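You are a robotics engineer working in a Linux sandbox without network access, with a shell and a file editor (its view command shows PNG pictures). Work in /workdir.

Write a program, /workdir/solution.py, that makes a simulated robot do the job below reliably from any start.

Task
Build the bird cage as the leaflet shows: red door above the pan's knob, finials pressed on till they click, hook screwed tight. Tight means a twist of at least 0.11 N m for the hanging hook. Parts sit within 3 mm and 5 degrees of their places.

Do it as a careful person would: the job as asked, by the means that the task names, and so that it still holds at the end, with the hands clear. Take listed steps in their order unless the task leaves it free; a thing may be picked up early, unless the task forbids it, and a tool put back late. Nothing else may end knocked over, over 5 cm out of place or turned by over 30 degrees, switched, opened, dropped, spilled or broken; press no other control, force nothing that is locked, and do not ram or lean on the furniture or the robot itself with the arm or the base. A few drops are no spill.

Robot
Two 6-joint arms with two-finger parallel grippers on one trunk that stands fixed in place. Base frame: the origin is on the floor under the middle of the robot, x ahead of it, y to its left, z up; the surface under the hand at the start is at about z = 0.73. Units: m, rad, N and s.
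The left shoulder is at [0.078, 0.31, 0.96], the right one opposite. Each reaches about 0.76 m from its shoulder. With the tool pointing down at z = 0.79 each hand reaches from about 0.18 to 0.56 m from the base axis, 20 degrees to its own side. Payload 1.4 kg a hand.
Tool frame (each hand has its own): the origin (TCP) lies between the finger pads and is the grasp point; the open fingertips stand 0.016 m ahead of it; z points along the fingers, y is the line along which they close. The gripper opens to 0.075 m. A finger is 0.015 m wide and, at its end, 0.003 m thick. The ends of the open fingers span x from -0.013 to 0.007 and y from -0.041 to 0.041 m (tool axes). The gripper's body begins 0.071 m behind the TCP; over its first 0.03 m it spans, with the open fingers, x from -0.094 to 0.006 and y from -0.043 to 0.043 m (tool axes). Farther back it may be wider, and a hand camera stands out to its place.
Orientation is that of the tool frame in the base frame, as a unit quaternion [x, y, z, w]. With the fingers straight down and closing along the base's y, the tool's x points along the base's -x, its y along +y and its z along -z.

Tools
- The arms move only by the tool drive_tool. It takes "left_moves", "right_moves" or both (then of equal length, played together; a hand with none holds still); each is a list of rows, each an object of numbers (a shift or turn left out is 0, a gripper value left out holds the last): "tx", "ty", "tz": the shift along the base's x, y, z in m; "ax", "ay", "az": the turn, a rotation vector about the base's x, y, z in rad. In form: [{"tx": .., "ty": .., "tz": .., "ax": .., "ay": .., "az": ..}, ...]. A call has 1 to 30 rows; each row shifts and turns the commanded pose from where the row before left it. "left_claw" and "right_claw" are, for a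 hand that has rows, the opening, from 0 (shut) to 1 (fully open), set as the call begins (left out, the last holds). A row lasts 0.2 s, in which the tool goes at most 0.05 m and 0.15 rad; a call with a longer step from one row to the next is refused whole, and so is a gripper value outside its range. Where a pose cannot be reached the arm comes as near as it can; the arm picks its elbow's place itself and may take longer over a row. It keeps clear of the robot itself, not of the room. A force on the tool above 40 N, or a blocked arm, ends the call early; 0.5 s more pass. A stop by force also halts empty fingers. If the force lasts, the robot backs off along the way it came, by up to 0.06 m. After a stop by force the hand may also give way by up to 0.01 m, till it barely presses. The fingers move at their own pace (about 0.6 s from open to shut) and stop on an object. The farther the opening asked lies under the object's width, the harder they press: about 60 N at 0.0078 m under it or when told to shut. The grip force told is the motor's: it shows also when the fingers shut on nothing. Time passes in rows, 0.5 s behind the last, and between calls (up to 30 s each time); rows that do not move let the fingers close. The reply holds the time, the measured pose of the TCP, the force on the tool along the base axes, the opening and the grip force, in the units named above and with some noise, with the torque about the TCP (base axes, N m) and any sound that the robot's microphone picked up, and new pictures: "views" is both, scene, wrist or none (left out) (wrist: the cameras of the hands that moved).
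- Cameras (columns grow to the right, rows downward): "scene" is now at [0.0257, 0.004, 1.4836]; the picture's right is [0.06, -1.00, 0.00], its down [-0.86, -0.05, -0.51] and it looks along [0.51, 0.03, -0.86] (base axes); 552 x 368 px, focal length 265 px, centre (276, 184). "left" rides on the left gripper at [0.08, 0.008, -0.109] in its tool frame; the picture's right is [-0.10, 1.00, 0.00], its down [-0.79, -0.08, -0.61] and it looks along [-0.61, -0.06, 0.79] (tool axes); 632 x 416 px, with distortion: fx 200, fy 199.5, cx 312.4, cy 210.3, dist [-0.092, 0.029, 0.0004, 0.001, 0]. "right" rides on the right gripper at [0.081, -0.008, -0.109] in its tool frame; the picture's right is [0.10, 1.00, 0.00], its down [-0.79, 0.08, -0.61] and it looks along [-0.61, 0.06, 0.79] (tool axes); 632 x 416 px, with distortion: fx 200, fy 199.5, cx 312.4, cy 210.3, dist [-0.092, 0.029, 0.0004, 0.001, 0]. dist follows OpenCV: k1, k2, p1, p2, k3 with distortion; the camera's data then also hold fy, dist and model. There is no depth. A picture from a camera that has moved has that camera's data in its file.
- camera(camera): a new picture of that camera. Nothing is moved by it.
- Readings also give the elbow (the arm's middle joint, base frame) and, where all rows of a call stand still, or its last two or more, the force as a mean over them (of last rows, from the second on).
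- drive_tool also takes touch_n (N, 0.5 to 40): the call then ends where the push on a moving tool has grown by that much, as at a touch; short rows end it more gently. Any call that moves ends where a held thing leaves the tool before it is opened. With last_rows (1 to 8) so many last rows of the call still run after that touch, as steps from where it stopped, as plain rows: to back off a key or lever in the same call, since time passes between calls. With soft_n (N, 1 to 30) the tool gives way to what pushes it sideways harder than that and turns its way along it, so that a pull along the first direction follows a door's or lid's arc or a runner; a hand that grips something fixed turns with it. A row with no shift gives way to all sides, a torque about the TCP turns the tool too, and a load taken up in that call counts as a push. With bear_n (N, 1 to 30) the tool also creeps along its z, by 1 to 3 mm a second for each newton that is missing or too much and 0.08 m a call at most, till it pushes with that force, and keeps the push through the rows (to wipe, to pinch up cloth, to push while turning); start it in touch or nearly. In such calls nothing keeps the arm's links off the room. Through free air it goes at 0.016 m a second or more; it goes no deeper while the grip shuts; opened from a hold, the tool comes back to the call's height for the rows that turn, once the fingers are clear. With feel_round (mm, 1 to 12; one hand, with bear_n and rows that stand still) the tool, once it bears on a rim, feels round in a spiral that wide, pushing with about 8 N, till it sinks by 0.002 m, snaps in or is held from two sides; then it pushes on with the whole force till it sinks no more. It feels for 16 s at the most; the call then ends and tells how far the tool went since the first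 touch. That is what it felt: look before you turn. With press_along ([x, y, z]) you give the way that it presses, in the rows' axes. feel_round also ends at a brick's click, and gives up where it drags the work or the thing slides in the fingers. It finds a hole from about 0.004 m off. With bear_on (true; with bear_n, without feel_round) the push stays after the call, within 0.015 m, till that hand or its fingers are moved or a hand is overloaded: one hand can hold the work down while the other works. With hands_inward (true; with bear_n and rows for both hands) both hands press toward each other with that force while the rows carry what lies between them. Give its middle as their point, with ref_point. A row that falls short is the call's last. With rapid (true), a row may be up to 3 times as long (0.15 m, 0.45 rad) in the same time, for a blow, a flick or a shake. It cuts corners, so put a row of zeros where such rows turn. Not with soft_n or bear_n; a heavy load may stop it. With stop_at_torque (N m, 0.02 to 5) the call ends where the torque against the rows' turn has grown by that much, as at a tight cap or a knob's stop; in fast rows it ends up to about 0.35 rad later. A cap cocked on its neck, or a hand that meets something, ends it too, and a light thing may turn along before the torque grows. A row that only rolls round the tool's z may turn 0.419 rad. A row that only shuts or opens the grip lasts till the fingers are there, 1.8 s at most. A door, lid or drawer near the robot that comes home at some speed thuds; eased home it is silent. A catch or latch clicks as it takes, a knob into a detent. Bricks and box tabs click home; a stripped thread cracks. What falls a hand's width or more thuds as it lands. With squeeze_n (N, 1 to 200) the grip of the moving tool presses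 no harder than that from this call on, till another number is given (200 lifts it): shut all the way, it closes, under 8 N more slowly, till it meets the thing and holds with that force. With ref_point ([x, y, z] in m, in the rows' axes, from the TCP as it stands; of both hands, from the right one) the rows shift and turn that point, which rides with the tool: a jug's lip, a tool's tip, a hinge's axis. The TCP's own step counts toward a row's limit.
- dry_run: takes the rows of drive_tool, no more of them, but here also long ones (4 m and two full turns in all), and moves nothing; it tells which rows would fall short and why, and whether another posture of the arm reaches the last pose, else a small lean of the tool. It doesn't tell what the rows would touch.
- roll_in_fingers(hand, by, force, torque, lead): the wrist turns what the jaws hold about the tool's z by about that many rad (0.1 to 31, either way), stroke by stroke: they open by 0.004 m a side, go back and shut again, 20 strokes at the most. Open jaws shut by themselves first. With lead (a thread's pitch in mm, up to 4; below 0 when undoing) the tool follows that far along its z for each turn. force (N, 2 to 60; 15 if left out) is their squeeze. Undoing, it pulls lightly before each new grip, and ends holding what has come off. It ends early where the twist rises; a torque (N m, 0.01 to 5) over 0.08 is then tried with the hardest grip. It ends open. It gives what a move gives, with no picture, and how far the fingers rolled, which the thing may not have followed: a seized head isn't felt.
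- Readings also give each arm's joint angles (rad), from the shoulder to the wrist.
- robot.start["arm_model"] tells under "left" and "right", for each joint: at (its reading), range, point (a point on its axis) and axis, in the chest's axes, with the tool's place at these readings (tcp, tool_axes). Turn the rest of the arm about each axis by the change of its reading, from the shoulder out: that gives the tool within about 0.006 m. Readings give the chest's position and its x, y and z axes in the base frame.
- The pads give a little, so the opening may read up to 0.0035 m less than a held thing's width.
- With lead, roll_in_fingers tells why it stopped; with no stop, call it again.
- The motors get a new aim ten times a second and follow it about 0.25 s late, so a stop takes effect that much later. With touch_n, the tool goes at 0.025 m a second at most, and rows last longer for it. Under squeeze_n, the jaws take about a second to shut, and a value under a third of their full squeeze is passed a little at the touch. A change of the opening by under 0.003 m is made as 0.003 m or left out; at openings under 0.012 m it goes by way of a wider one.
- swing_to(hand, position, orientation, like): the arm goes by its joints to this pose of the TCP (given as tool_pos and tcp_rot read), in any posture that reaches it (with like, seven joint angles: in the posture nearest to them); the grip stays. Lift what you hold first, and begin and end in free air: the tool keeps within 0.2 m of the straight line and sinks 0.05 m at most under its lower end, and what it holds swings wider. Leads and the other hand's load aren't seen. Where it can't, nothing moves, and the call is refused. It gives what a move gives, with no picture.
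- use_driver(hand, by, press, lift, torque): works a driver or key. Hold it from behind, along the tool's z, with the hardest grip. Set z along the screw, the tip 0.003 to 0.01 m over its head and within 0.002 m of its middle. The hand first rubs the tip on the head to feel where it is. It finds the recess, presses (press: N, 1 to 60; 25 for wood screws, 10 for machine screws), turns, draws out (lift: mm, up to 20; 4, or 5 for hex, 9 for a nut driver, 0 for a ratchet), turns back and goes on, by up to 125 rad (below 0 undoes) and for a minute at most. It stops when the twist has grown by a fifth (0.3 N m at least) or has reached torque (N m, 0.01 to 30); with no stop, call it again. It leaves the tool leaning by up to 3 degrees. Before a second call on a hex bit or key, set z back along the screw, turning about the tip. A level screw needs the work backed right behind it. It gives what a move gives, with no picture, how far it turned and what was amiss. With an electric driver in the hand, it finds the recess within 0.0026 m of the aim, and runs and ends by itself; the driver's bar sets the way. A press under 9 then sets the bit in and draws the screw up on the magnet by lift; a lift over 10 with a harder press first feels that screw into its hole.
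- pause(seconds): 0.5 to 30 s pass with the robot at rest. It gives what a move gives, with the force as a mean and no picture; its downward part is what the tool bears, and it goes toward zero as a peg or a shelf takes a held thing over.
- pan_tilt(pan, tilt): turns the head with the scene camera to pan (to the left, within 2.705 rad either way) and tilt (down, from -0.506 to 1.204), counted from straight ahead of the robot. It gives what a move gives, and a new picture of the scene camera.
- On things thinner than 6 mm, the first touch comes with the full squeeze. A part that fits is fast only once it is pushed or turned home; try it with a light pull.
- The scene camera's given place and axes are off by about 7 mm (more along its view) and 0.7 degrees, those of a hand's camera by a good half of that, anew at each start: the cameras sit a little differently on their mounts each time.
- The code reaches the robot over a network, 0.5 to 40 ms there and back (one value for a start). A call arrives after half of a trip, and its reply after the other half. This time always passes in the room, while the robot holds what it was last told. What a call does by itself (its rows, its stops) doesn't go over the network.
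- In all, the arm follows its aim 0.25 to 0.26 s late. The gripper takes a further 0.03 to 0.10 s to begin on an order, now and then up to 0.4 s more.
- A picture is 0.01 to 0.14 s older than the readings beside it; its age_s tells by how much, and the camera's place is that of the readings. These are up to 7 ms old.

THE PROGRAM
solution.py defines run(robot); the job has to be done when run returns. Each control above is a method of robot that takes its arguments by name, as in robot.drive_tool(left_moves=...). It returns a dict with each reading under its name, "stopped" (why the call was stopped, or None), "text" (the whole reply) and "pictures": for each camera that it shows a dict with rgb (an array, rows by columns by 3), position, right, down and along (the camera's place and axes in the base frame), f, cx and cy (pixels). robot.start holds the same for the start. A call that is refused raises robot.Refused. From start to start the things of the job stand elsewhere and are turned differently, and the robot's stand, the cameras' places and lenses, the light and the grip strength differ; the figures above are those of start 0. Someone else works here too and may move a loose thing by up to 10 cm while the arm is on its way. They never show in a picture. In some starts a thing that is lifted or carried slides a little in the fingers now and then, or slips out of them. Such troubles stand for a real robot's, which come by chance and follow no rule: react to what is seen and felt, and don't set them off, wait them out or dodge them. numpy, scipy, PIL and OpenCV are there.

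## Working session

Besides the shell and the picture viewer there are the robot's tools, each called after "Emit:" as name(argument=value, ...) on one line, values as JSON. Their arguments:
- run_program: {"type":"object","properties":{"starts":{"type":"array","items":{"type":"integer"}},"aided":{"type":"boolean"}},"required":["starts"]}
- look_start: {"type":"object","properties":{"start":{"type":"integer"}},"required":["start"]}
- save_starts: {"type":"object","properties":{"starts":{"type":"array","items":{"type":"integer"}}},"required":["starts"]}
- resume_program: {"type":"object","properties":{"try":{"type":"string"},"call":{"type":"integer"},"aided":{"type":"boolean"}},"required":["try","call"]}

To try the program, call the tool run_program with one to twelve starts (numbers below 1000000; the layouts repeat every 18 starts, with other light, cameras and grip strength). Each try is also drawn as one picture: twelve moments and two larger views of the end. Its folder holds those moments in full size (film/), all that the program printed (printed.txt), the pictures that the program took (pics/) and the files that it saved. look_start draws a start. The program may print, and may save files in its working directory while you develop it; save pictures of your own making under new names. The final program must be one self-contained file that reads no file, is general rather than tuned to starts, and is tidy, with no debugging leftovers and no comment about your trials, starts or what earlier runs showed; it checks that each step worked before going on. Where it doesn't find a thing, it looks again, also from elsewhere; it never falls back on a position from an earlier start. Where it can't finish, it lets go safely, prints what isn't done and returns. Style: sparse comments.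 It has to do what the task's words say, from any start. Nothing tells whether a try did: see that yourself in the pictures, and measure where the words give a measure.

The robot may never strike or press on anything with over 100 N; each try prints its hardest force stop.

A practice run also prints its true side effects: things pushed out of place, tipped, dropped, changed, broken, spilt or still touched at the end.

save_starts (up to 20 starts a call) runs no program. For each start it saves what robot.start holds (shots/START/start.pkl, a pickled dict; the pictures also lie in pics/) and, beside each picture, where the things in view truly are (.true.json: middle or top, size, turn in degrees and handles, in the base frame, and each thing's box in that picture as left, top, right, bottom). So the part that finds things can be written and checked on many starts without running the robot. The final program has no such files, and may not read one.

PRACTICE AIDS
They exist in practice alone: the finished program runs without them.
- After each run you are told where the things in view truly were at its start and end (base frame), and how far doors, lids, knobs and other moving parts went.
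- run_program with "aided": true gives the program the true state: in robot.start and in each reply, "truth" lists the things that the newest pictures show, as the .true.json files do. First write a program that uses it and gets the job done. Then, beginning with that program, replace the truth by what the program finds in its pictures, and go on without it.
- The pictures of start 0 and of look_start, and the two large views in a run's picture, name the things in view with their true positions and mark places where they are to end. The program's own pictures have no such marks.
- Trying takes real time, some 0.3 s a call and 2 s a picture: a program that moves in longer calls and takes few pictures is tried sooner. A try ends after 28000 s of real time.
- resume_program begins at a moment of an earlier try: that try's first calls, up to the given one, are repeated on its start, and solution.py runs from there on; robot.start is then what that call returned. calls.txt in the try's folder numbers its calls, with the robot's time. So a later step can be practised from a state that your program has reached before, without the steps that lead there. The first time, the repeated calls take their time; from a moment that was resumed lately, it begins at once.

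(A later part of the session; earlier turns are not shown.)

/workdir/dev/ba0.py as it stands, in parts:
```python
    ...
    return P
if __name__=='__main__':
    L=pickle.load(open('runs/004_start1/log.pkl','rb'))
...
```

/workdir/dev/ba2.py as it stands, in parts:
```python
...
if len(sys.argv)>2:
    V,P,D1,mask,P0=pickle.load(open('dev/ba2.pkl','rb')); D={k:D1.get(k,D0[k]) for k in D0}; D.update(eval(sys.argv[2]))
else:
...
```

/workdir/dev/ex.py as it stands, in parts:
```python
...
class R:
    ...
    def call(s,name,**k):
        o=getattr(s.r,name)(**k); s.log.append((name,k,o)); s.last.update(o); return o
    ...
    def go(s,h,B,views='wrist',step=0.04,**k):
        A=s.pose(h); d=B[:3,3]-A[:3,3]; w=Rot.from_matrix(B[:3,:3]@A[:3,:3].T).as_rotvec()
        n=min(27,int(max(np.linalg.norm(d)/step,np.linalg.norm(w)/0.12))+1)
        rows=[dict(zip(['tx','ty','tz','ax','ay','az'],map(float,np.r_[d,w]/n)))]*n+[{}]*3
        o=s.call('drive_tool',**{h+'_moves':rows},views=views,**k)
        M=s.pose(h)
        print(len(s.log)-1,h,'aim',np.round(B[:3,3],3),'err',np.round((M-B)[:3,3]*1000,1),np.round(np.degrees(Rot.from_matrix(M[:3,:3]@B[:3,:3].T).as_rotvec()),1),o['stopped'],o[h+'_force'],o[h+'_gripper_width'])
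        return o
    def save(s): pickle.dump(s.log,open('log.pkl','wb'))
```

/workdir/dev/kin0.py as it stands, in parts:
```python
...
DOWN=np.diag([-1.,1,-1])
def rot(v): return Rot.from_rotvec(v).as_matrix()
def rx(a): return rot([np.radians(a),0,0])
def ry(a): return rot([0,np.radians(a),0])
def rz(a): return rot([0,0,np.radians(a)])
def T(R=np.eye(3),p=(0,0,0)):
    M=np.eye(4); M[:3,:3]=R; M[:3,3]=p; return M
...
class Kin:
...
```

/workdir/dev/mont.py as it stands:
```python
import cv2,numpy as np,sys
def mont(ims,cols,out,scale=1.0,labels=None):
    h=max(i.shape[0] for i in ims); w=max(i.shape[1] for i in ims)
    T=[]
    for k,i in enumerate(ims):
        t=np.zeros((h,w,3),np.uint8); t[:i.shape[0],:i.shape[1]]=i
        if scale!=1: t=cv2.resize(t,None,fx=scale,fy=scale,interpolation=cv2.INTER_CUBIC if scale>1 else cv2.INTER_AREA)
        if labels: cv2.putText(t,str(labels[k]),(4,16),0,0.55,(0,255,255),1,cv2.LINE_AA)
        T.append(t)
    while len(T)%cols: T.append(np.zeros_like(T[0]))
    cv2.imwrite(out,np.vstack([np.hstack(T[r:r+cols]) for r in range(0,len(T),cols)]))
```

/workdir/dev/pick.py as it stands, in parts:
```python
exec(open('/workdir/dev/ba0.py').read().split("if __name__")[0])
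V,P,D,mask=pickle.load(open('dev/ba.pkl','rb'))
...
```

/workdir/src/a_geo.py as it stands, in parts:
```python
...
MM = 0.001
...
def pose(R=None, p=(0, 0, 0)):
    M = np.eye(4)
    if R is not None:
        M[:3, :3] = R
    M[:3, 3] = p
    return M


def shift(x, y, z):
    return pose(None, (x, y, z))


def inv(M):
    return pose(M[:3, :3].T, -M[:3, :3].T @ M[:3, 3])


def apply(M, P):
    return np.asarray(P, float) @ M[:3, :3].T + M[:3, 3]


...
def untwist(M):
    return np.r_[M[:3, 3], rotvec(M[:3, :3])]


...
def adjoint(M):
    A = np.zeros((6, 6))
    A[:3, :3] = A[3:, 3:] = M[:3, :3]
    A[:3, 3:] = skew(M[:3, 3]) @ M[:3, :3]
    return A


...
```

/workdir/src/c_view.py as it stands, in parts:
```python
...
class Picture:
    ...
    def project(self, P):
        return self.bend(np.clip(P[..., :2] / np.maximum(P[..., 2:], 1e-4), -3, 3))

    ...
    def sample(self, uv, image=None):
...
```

View /workdir/v/a.png

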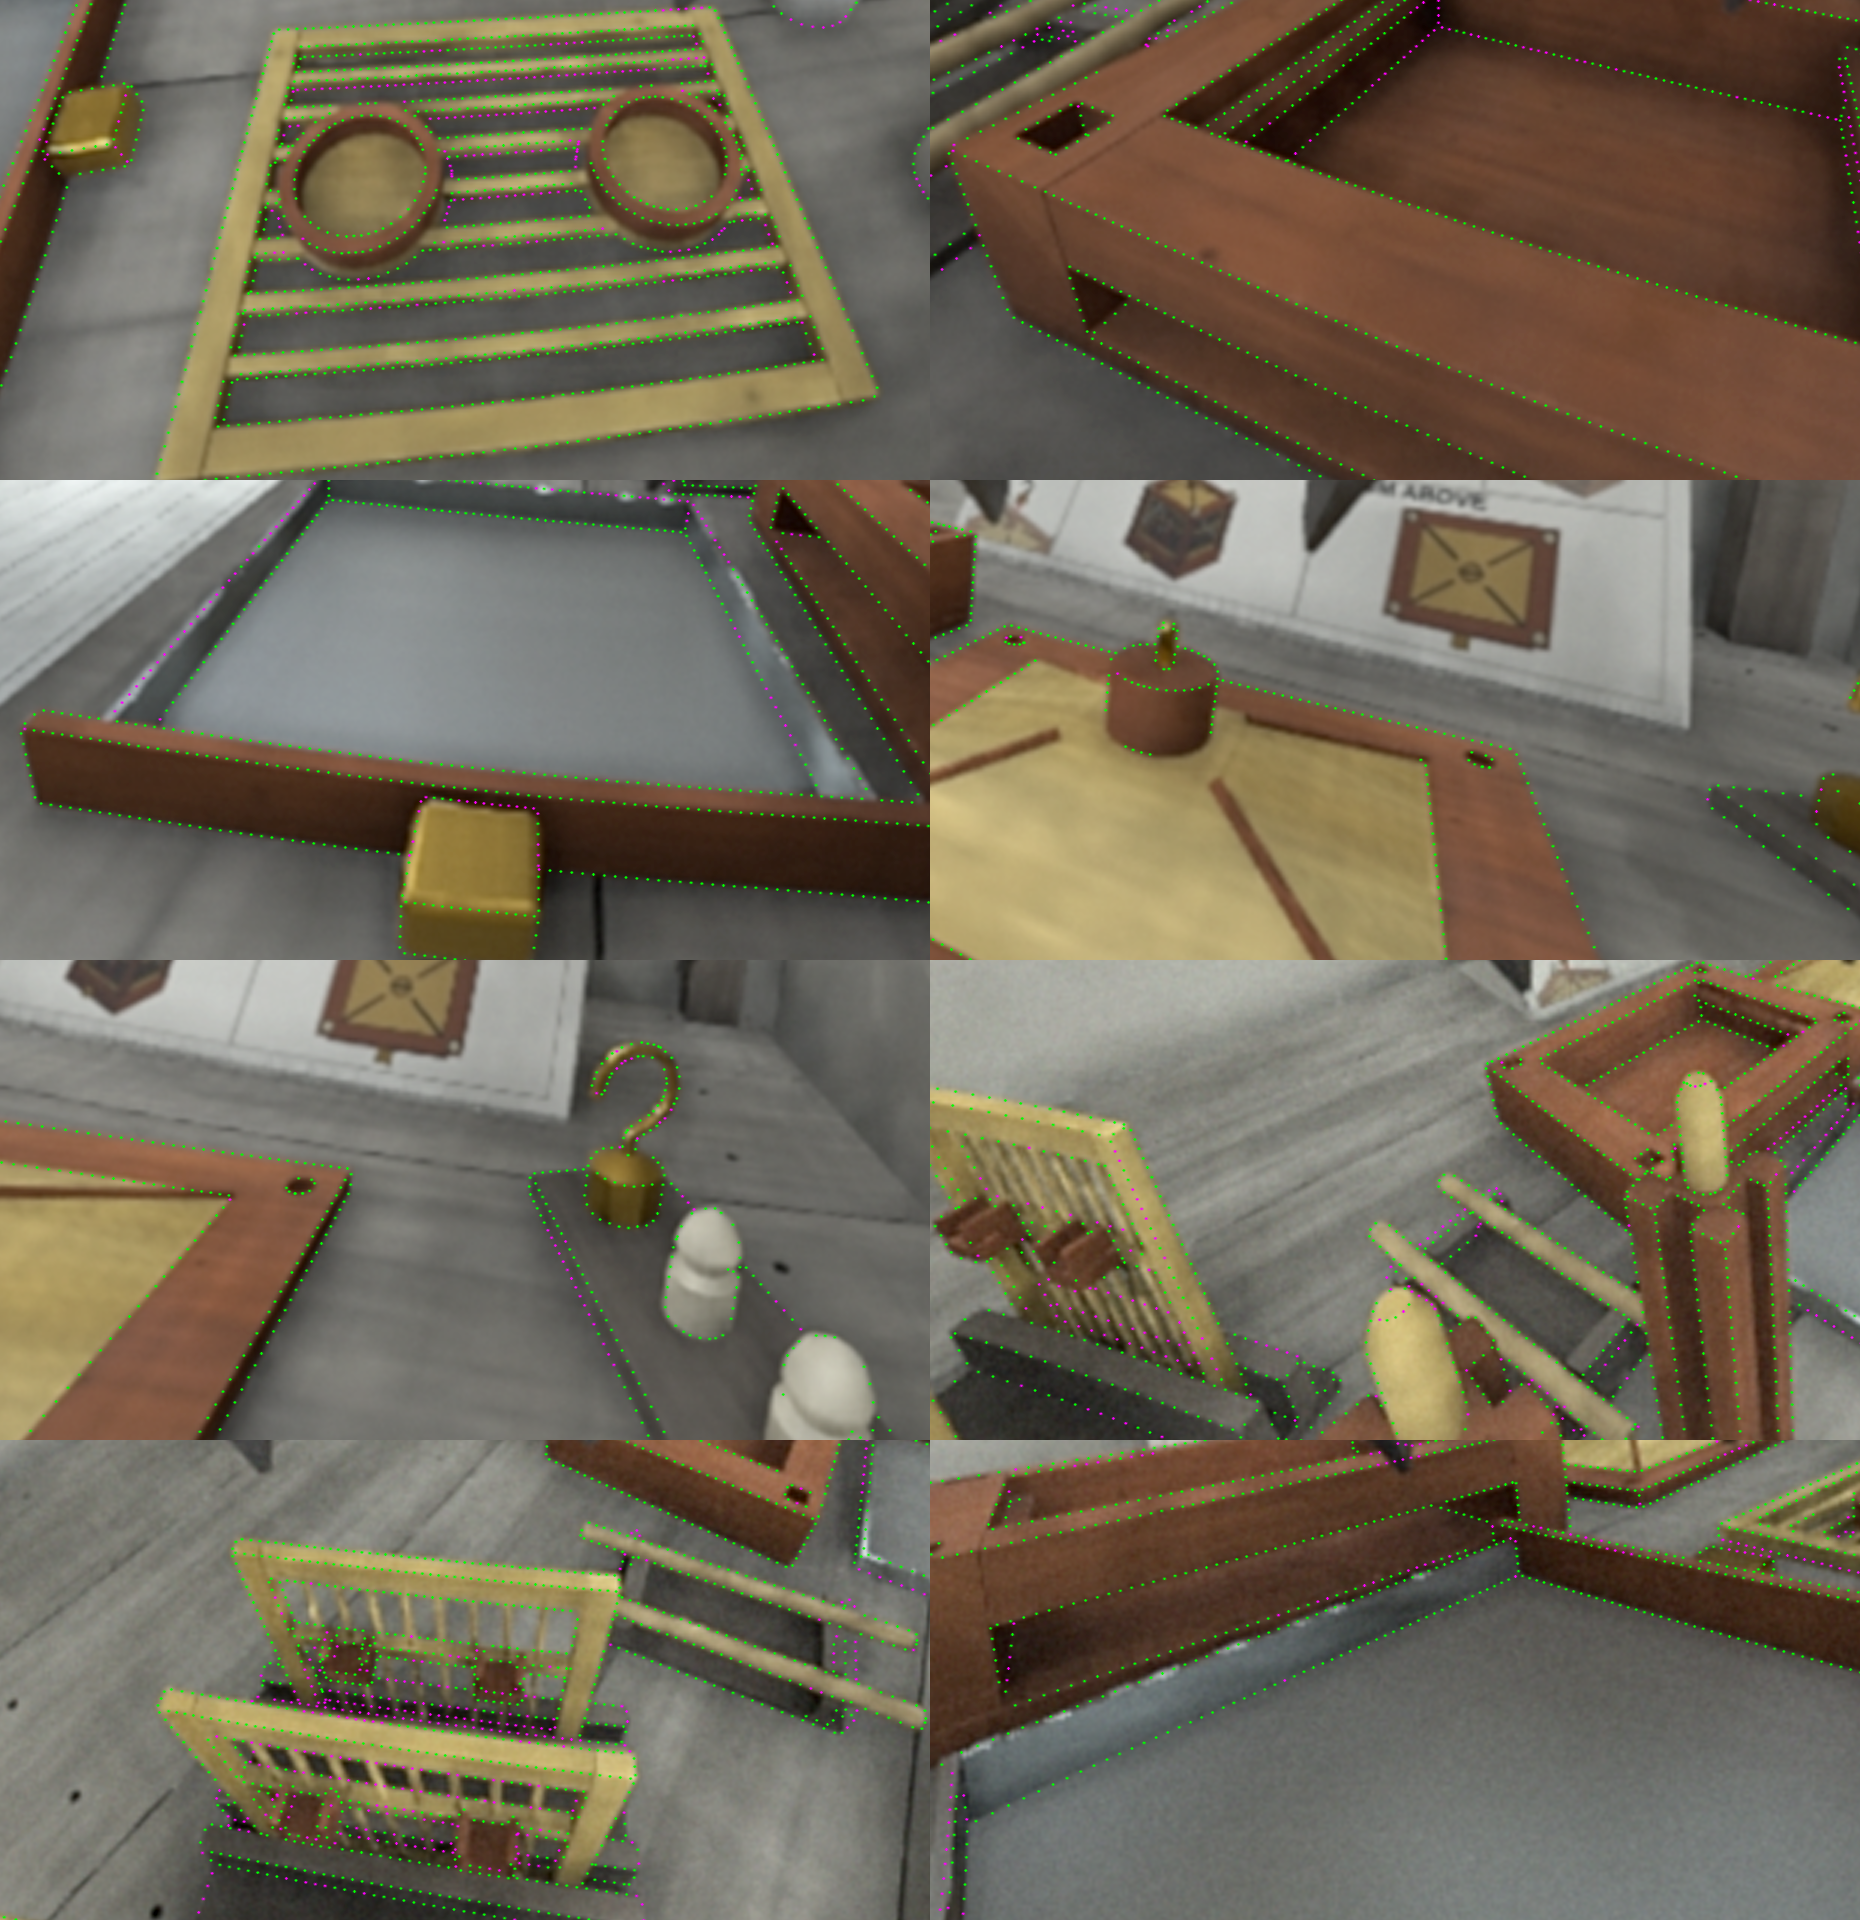

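```bash
cd /workdir; cat > dev/ortho.py <<'EOF'
exec(open('/workdir/dev/ba0.py').read().split("if __name__")[0])
V,P,D,mask,P0=pickle.load(open('dev/ba2.pkl','rb'))
def ortho(i,X,u0,u1,v0,v1,S=3.5):
    v=[v for v in V if v['i']==i][0]; pic=v['pic']
    uu,vv=np.meshgrid(np.arange(u0,u1,1/S),np.arange(v1,v0,-1/S))
    Q=apply(inv(v['C'])@X,np.stack([uu,vv,0*uu],-1)*MM)
    im=pic.sample(pic.project(Q),v['d']['rgb'][:,:,::-1].astype(np.float32)); im=(255*(im/255)**.75).astype(np.uint8)
    for a in range(int(np.ceil(u0/10))*10,int(u1),10):
        x=int((a-u0)*S); cv2.line(im,(x,im.shape[0]-8),(x,im.shape[0]),(0,255,255)); 
        if a%20==0: cv2.putText(im,str(a),(x-10,im.shape[0]-12),0,.35,(0,255,255))
    for a in range(int(np.ceil(v0/10))*10,int(v1),10):
        y=int((v1-a)*S); cv2.line(im,(0,y),(8,y),(0,255,255)); cv2.putText(im,str(a),(10,y+4),0,.35,(0,255,255))
    return im
if __name__=='__main__':
    G=P[2][1]; DP=P[9][1]; SP=P[12][1]
    ims=[ortho(7,G@shift(0,0,.004),-88,88,-70,70),ortho(8,G@shift(0,0,.004),-88,88,-70,70),ortho(12,G@shift(0,0,.016),-88,88,-70,70),
      ortho(58,DP@pose(rx(90)),-88,88,0,145),ortho(57,DP@pose(rx(90)),-88,88,0,145),ortho(38,SP@pose(rx(90),(0,.015,0)),-88,88,0,145),
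      ortho(54,P[11][1]@pose(rx(90),(0,.0,0)),-88,88,0,145),ortho(53,SP@pose(rx(90),(0,.0,0)),-88,88,0,145),ortho(26,P[15][1]@shift(0,0,.008),-110,66,-70,75)]
    mont(ims,3,'v/a.png')
EOF
python3 dev/ortho.py
cat > dev/armfit.py <<'EOF'
exec(open('/workdir/dev/ba0.py').read().split("if __name__")[0])
from scipy.optimize import least_squares
import kin0
V,P,D,mask,P0=pickle.load(open('dev/ba2.pkl','rb')); L=pickle.load(open('runs/004_start1/log.pkl','rb'))
np.set_printoptions(suppress=True,linewidth=170)
for h in ('left','right'):
    k=kin0.Kin(L[0][2],h); W=[v for v in V if v['c']==h and (v['o'][2]>.5).sum()>500]
    Q=np.array([np.array(L[v['i']][2][h+'_joint angles'])[kin0.J] for v in W])
    dq=np.array([np.sign(np.round(np.array(L[v['i']][2][h+'_joint angles'])[kin0.J]-np.array(L[max(v['i']-1,0)][2][h+'_joint angles'])[kin0.J],2)) for v in W])
    def jac(q):
        A=np.eye(4); ax=[];pt=[]
        for p,a,d in zip(k.pt,k.ax,q-k.at):
            ax.append(A[:3,:3]@a); pt.append(apply(A,p)); R=rot(a*d); A=A@pose(R,p-R@p)
        return np.array(ax),np.array(pt),A@k.M
    rows=[];E=[];G=[]
    for v,q in zip(W,Q):
        ax,pt,Tl=jac(q); C=v['pic'].read
        Jc=adjoint(inv(C))@np.r_[np.cross(pt,ax).T,ax.T]
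        E.append(untwist(inv(C)@v['C'])); rows.append(Jc)
        com=[(pt[1]+pt[2])/2,(pt[2]+pt[3])/2,pt[3],apply(Tl,[-.035,0,-.11])]; m=[1.5,1.,.5,.9]; first=[1,2,3,5]
        G.append([sum(np.cross(c-pt[j],[0,0,-9.8*mm])@ax[j] for c,mm,f in zip(com,m,first) if f>=j) for j in range(6)])
    E=np.array(E);rows=np.array(rows);G=np.array(G)
    wt=np.array([1000]*3+[200]*3)
    for name,fe in (('off',[np.ones_like(Q)]),('off+grav',[np.ones_like(Q),G]),('off+grav+dir',[np.ones_like(Q),G,dq]),('off+grav+sgn',[np.ones_like(Q),G,np.tanh(G/.1)]),('off+grav+gain',[np.ones_like(Q),G,Q-Q.mean(0)]),('off+gain',[np.ones_like(Q),Q-Q.mean(0)]),('all',[np.ones_like(Q),G,Q-Q.mean(0),dq,np.tanh(G/.1)])):
        A=np.concatenate([np.broadcast_to(np.eye(6),rows.shape)]+[rows*f[:,None,:] for f in fe],2)
        n=A.shape[2]; pr=np.r_[[.004]*3+[.007]*3,np.full(n-6,.03)]
        Aw=(A*wt[:,None]).reshape(-1,n); x=np.linalg.solve(Aw.T@Aw*4+np.diag(1/pr**2),4*Aw.T@(E*wt).ravel())
        r=E-A@x; print(h,name,'rms',(r[:,:3].std(0)*1000).round(2),np.degrees(r[:,3:].std(0)).round(2))
        print('    mount',(x[:3]*1000).round(1),np.degrees(x[3:6]).round(2),*[np.degrees(y).round(2) for y in x[6:].reshape(-1,6)])
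EOF
python3 dev/armfit.py
```

```text
left off rms [1.83 1.67 1.61] [0.3  0.28 0.27]
    mount [-2.6  3.5  0.1] [-0.15  0.37  0.11] [ 0.69 -0.74  0.8  -1.06  1.93  2.18]
left off+grav rms [1.72 1.28 1.18] [0.29 0.28 0.25]
    mount [-2.6  2.3  1.5] [-0.2   0.35  0.13] [ 0.69 -1.73  0.9  -0.89  1.97  2.21] [ 0.    0.1  -0.06  0.88  1.82 -0.48]
left off+grav+dir rms [1.69 1.28 1.11] [0.29 0.26 0.26]
    mount [-2.6  2.3  1.3] [-0.16  0.29  0.1 ] [ 0.71 -1.73  0.87 -0.94  2.08  2.27] [ 0.    0.1  -0.06  0.92  2.13 -0.52] [ 0.04 -0.    0.04  0.06  0.13 -0.11]
left off+grav+sgn rms [1.7  1.27 1.18] [0.28 0.26 0.26]
    mount [-2.6  2.3  1.6] [-0.28  0.35  0.13] [ 0.69 -1.69  0.44 -0.85  1.98  2.21] [ 0.    0.1  -0.06  0.84 -2.65 -0.29] [ 0.   -0.01  0.44  0.04  0.73 -2.87]
left off+grav+gain rms [1.31 0.92 0.8 ] [0.26 0.37 0.26]
    mount [-2.6  3.   0.8] [-0.01  0.33  0.11] [ 0.7  -0.96  1.75 -1.55  1.95  2.2 ] [ 0.   -0.01 -0.2   1.82 -0.46 -0.64] [ 0.43  0.72 -0.13  0.71 -0.27 -0.13]
left off+gain rms [1.4  1.05 1.14] [0.29 0.38 0.24]
    mount [-2.4  3.2  0.7] [-0.11  0.38  0.14] [ 0.7  -0.93  0.8  -0.98  1.92  2.2 ] [ 0.43  0.6  -0.03 -0.14 -0.34 -0.15]
left all rms [1.24 0.89 0.67] [0.26 0.36 0.24]
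    mount [-2.4  3.3  1.2] [-0.2   0.42  0.15] [ 0.7  -0.78  0.86 -1.5   1.98  2.19] [ 0.   -0.04 -0.18  2.03 -1.89 -0.39] [ 0.54  0.94 -0.14  0.86 -0.18 -0.  ] [-0.08 -0.04 -0.   -0.09  0.11 -0.09] [ 0.    0.08  0.86 -0.05  0.56 -3.85]
right off rms [1.   1.45 1.09] [0.39 0.33 0.27]
    mount [ 0.2 -2.1 -1. ] [-0.06  0.09 -0.34] [-1.29  0.49 -0.28  0.56 -2.69 -4.14]
right off+grav rms [0.95 1.45 0.95] [0.31 0.31 0.26]
    mount [ 0.3 -3.4  0. ] [-0.14  0.06 -0.35] [-1.29 -0.27  0.14  0.73 -2.71 -4.16] [ 0.    0.07 -0.15  0.88  0.81  0.08]
right off+grav+dir rms [0.89 1.47 0.88] [0.31 0.23 0.24]
    mount [ 0.  -3.   0.1] [-0.22  0.01 -0.39] [-1.29 -0.32  0.33  0.71 -2.75 -4.14] [ 0.    0.08 -0.18  0.87  1.98  0.05] [-0.13 -0.08 -0.06  0.02  0.05  0.05]
right off+grav+sgn rms [0.94 1.43 0.89] [0.3  0.31 0.26]
    mount [ 0.3 -3.5  0.1] [-0.2   0.06 -0.35] [-1.29 -0.13  0.08  0.77 -2.71 -4.15] [ 0.    0.07 -0.16  0.7  -4.25  0.05] [ 0.   -0.13  0.08  0.14  0.79  0.5 ]
right off+grav+gain rms [0.68 1.28 0.74] [0.29 0.31 0.29]
    mount [ 0.2 -3.1 -0.5] [-0.13  0.03 -0.33] [-1.26  1.45 -0.1   0.45 -2.74 -4.16] [ 0.   -0.13 -0.1   1.3  -2.84  0.02] [-0.3   1.41  0.03  0.33 -1.19 -0.19]
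right off+gain rms [0.68 1.39 0.99] [0.29 0.3  0.29]
    mount [ 0.2 -3.4 -0.6] [-0.04  0.08 -0.31] [-1.26  0.33 -0.48  0.86 -2.67 -4.15] [-0.3   0.45 -0.01 -0.45 -0.16 -0.21]
right all rms [0.55 1.28 0.69] [0.3  0.23 0.28]
    mount [-0.  -2.7 -0.6] [-0.11  0.02 -0.34] [-1.26  0.76 -0.01  0.31 -2.71 -4.11] [ 0.   -0.14 -0.1   1.19 -1.78 -0.02] [-0.3   1.6   0.09  0.45  0.63 -0.21] [-0.11 -0.1  -0.09 -0.04  0.04  0.12] [ 0.    0.76 -0.01  0.11  0.74 -0.18]
```

View /workdir/v/a.png

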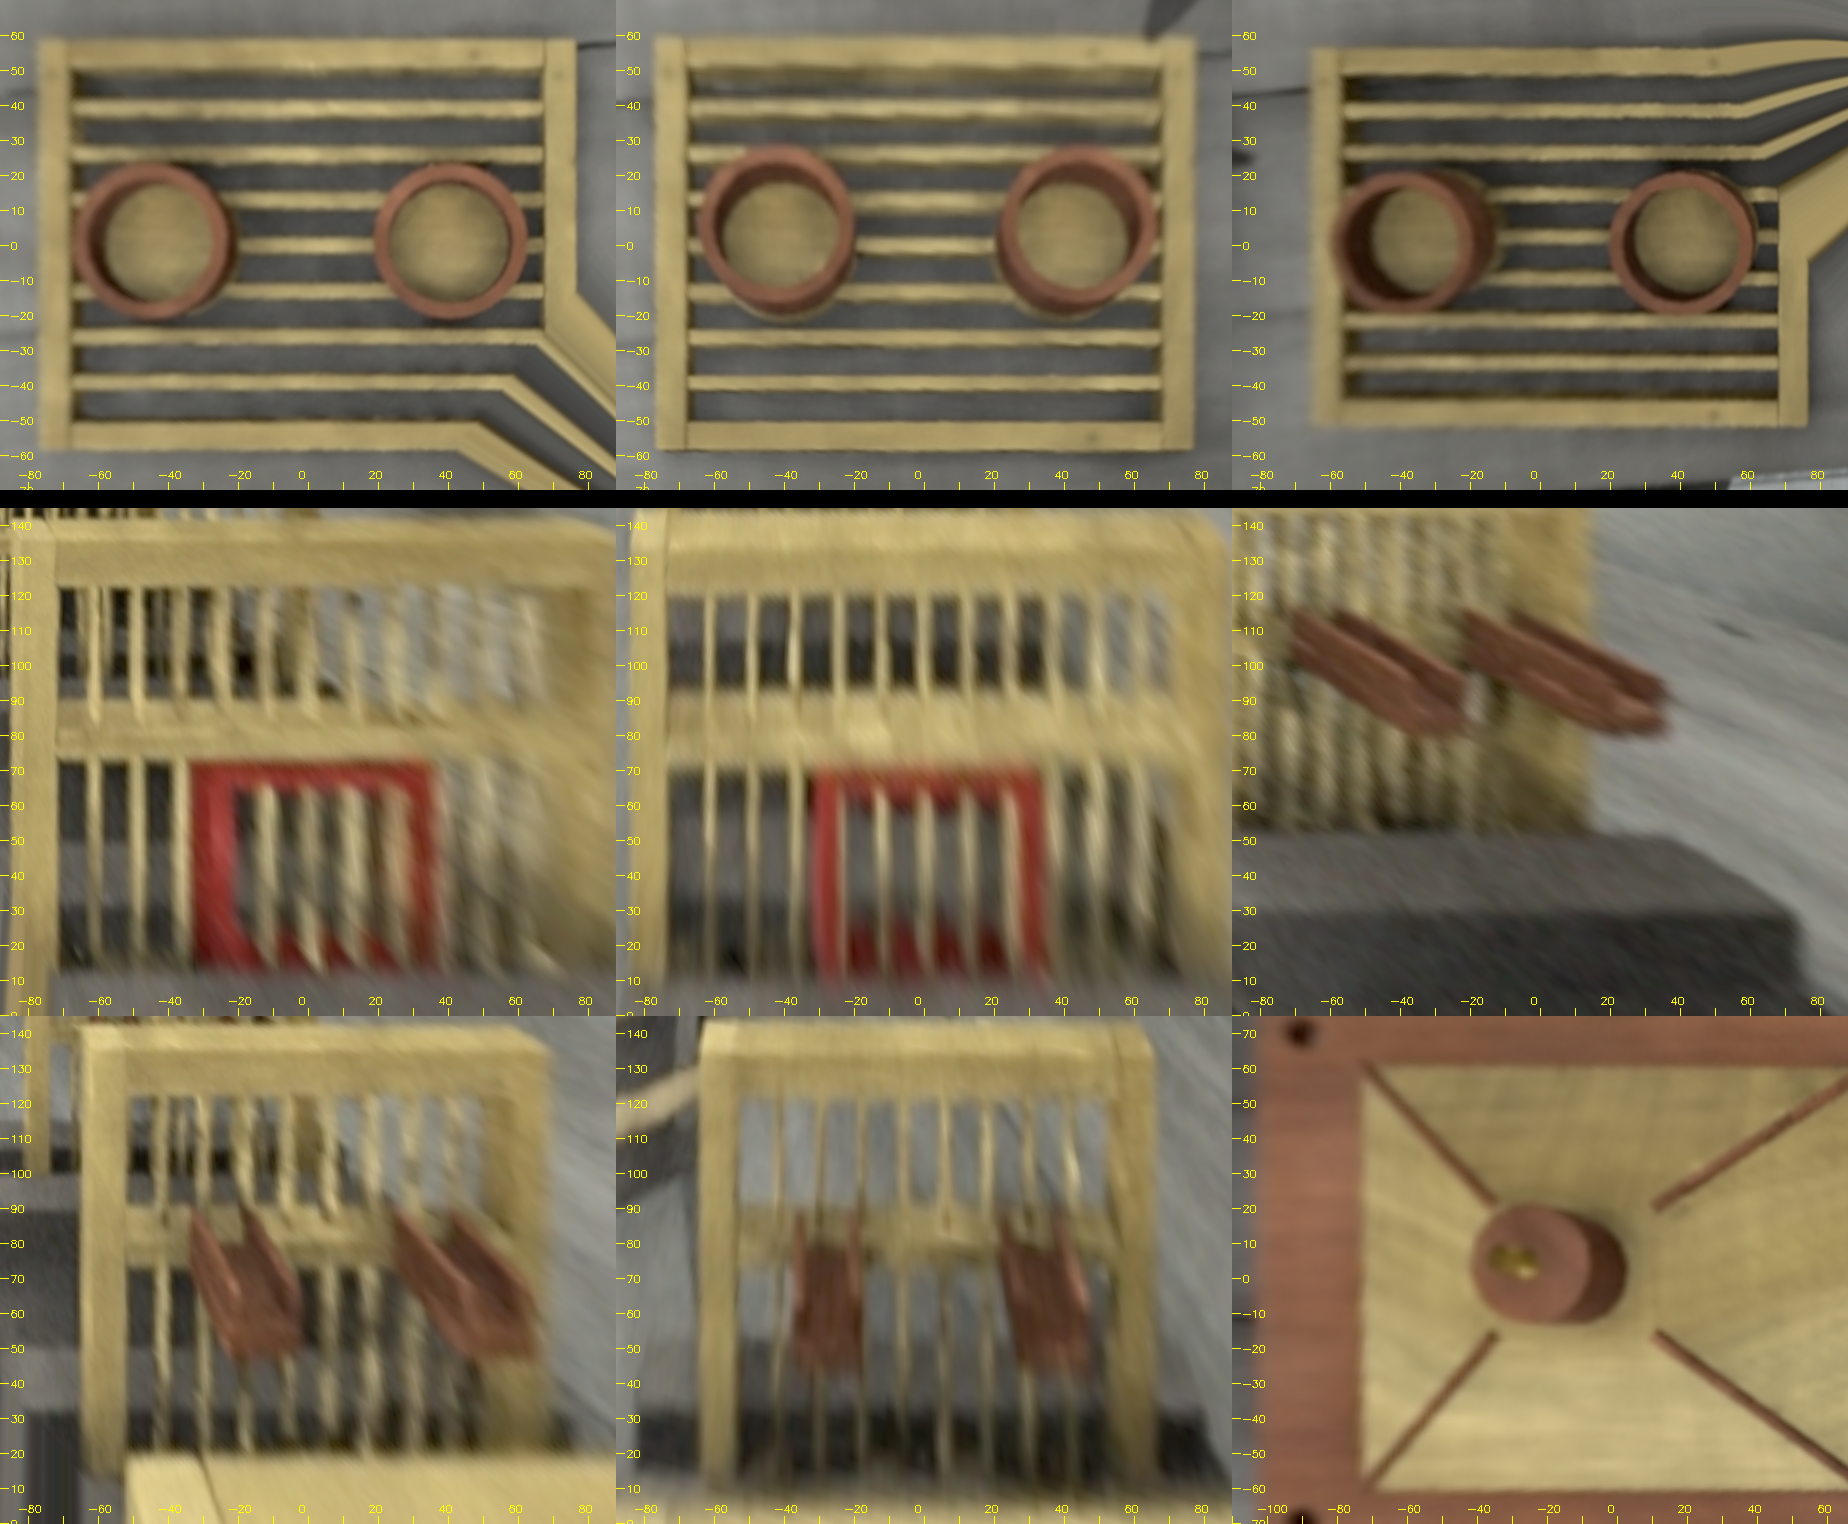

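```bash
cd /workdir; cat > solution.py <<'EOF'
import sys,time; sys.path.insert(0,'/workdir/dev')
from ex import *
def run(robot):
    r=R(robot); h='right'
    def step(rows,tag='',**k):
        t=time.time(); o=r.call('drive_tool',right_moves=rows,**k)
        print(len(r.log)-1,tag,'t',o['time_s'],((np.array(o['right_tool_pos'])-P0)*1000).round(1),np.degrees(Rot.from_matrix(r.pose(h)[:3,:3]@R0.T).as_rotvec()).round(2),o['right_force'],o.get('right_mean force'),o['stopped'],'%.2fs'%(time.time()-t))
        return o
    R0=ry(-25)@DOWN; P0=np.array([.385,-.31,.80])
    r.go(h,T(R0,P0),views='none',right_claw=0.0)
    for i in range(2): step([{}]*3,'hold')
    for ax in ('tx','ty','tz'):
        for d in [1]*5+[-1]*10+[1]*5: step([{ax:d*.001},{}],ax+str(d))
    for d in [1]*4+[-1]*8+[1]*4: step([{'az':d*.005},{}],'az'+str(d))
    o=step([{'tz':-.01}]*7,'touch',touch_n=4); print(o['text'])
    for i in range(2): step([{}]*3,'hold')
    for i in range(6): step([{'tz':-.002},{},{}],'press')
    for i in range(6): step([{'ty':.002},{},{}],'drag')
    for i in range(8): step([{'tz':.002},{},{}],'lift')
    o=step([{}]*10,'bear',bear_n=6); print(o['text'])
    for i in range(2): step([{}]*3,'hold')
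    step([{'tz':.03}]*5,'up')
    for c in (0,.15,.3,.5,.75,1):
        o=r.call('drive_tool',right_moves=[{}]*3,left_moves=[{}]*3,right_claw=c,left_claw=c,views='wrist'); print(len(r.log)-1,o['right_gripper_width'],o['left_gripper_width'])
    r.go('left',T(rz(-60)@ry(-40)@DOWN,[.36,.17,1.06]),views='none')
    r.go('right',T(rz(60)@ry(-40)@DOWN,[.36,-.05,1.02]),views='none')
    for A,B in ((T(rz(0)@ry(-30)@DOWN,[.42,.12,1.0]),T(rz(80)@ry(-50)@DOWN,[.40,-.0,1.06])),
                (T(rz(-45)@ry(-30)@DOWN,[.42,.10,1.0]),T(rz(80)@ry(-50)@DOWN,[.40,-.02,1.06])),
                (T(rz(-85)@ry(-50)@DOWN,[.40,.08,1.06]),T(rz(0)@ry(-30)@DOWN,[.42,-.04,1.0])),
                (T(rz(-85)@ry(-50)@DOWN,[.40,.08,1.06]),T(rz(45)@ry(-30)@DOWN,[.42,-.02,1.0]))):
        r.go('right',B,views='none'); r.go('left',A,views='none')
        r.call('drive_tool',right_moves=[{}],left_moves=[{}],views='both')
    r.save()
EOF
```

```text
(no output)
```

Emit:
run_program(starts=[1], aided=true)

```text
start 1: the program ran to its end; ended at 143 s after 126 calls; force stops 0; side effects: none; picture: runs/005_start1/film.png
truly, at the start (base frame, m): cage base middle [0.492, 0.08, 0.753], turned -90.0 degrees; sliding pan middle [0.31, 0.075, 0.739], turned 4.0 degrees; floor grate middle [0.284, -0.114, 0.739], turned -95.0 degrees; feed cup middle [0.34, -0.237, 0.745], turned 9.0 degrees; feed cup middle [0.261, -0.246, 0.745], turned -140.0 degrees; grooved post middle [0.273, 0.413, 0.832], turned -85.0 degrees; grooved post middle [0.277, 0.361, 0.832], turned -85.0 degrees; grooved post middle [0.282, 0.309, 0.832], turned -88.0 degrees; grooved post middle [0.286, 0.257, 0.832], turned -80.0 degrees; door panel middle [0.449, 0.514, 0.807], turned 29.0 degrees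; plain long panel middle [0.474, 0.468, 0.807], turned 29.0 degrees; short panel middle [0.496, 0.428, 0.807], turned 29.0 degrees; short panel middle [0.521, 0.382, 0.807], turned 29.0 degrees; perch middle [0.428, 0.266, 0.751], turned -80.0 degrees; perch middle [0.435, 0.226, 0.751], turned -80.0 degrees; cage roof middle [0.494, -0.159, 0.759], turned -86.0 degrees
truly, at the end (base frame, m): cage base middle [0.492, 0.08, 0.753], turned -90.0 degrees; sliding pan middle [0.31, 0.075, 0.739], turned 4.0 degrees; floor grate middle [0.284, -0.114, 0.739], turned -95.0 degrees; feed cup middle [0.34, -0.237, 0.745], turned 9.0 degrees; feed cup middle [0.261, -0.246, 0.745], turned -140.0 degrees; grooved post middle [0.273, 0.413, 0.832], turned -85.0 degrees; grooved post middle [0.277, 0.361, 0.832], turned -85.0 degrees; grooved post middle [0.282, 0.309, 0.832], turned -88.0 degrees; grooved post middle [0.286, 0.257, 0.832], turned -80.0 degrees; door panel middle [0.449, 0.514, 0.807], turned 29.0 degrees; plain long panel middle [0.474, 0.468, 0.807], turned 29.0 degrees; short panel middle [0.496, 0.428, 0.807], turned 29.0 degrees; short panel middle [0.521, 0.382, 0.807], turned 29.0 degrees; perch middle [0.428, 0.266, 0.751], turned -80.0 degrees; perch middle [0.435, 0.226, 0.751], turned -80.0 degrees; cage roof middle [0.494, -0.159, 0.759], turned -86.0 degrees
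  10.4 -48.6] [-0.58  0.04 -0.01] [1.0, 0.8, -0.4] [0.39, -0.37, -0.74] None 0.43s
103 bear t 103.9 [  0.5  11.1 -51.8] [-0.2   0.18 -0.16] [-3.4, -0.9, 6.2] [-2.64, -0.58, 5.16] None 1.04s
time_s: 103.9
left_tool_pos: [0.2721, 0.4478, 0.9959]
left_tcp_rot: [-0.001, 1.0, 0.008, 0.001]
left_force: [0.6, 0.7, -0.3]
left_mean force: [0.05, 0.06, -0.08]
left_torque: [0.01, -0.01, 0.01]
left_gripper_width: 0.0749
left_gripper_force: 0.1
left_joint angles: [-0.517, 0.08, 0.0, 1.679, 1.372, 1.585, -0.513]
left_elbow: [0.0959, 0.3199, 1.2227]
right_tool_pos: [0.3855, -0.2989, 0.7482]
right_tcp_rot: [0.001, 0.977, -0.002, 0.215]
right_force: [-3.4, -0.9, 6.2]
right_mean force: [-2.64, -0.58, 5.16]
right_torque: [-0.01, 0.03, -0.03]
right_gripper_width: 0.0
right_gripper_force: 39.4
right_joint angles: [0.007, 0.436, 0.0, 2.389, -0.119, 1.58, 0.005]
right_elbow: [0.192, -0.299, 1.1991]
right joints allow a turn about the tool's z of: [2.094, -2.094]
chest position: [-0.0, -0.0, 0.9598]
chest axes: [[1.0, 0.0, 0.0001], [0.0, 1.0, -0.0001], [-0.0001, 0.0001, 1.0]]
head pan, tilt: [0.19, 1.138]
104 hold t 105.0 [  0.5  11.1 -51.8] [-0.2   0.18 -0.16] [-3.7, -0.7, 7.1] [-3.33, -0.62, 6.12] None 0.45s
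105 hold t 106.1 [  0.5  11.1 -51.8] [-0.2   0.18 -0.16] [-2.6, -0.1, 6.9] [-3.25, -0.25, 6.15] None 0.54s
106 up t 107.7 [ 4.1 12.1 92.8] [-0.22  0.29 -0.05] [0.1, 0.3, -0.9] None None 0.60s
107 0.0 0.0
108 0.0109 0.0109
109 0.0221 0.0221
110 0.0369 0.0369
111 0.0559 0.0559
112 0.0749 0.0749
113 left aim [0.36 0.17 1.06] err [-2.3  3.  -0.4] [0.4 0.4 0.3] None [-0.7, -0.3, -0.5] 0.0749
114 right aim [ 0.36 -0.05  1.02] err [ 1.  -1.7 -3. ] [ 0.1 -0.3 -0.3] None [0.5, 0.1, -0.2] 0.0749
115 right aim [ 0.4  -0.    1.06] err [0.  2.5 2.5] [-0.2 -0.   0.3] None [-0.6, -0.7, 0.1] 0.0749
116 left aim [0.42 0.12 1.  ] err [ 1.2 -3.   0.9] [-0.2 -1.  -0.8] None [-1.0, 0.9, -1.5] 0.0749
118 right aim [ 0.4  -0.02  1.06] err [ 0.7  0.7 -3.3] [-0.1  0.5  0.2] None [0.1, 0.3, 0.0] 0.0749
119 left aim [0.42 0.1  1.  ] err [0.2 0.2 0.2] [ 0.2 -0.2  0.4] None [-0.8, -0.4, -0.2] 0.0749
121 right aim [ 0.42 -0.04  1.  ] err [-23.5  14.8  22.4] [2.9 1.2 6.1] None [-8.4, 0.3, 3.6] 0.0749
122 left aim [0.4  0.08 1.06] err [ 52.   23.5 -40.9] [10.4 -3.3  7.6] None [18.0, -0.1, -11.1] 0.0733
124 right aim [ 0.42 -0.02  1.  ] err [ 46.  -44.6 -51.2] [ -5.2  -5.8 -13.1] None [1.0, -0.1, -0.4] 0.0749
125 left aim [0.4  0.08 1.06] err [-0.9 -2.5  4.6] [-0.7  0.2 -0.9] None [-0.2, -0.5, 0.4] 0.0749
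```

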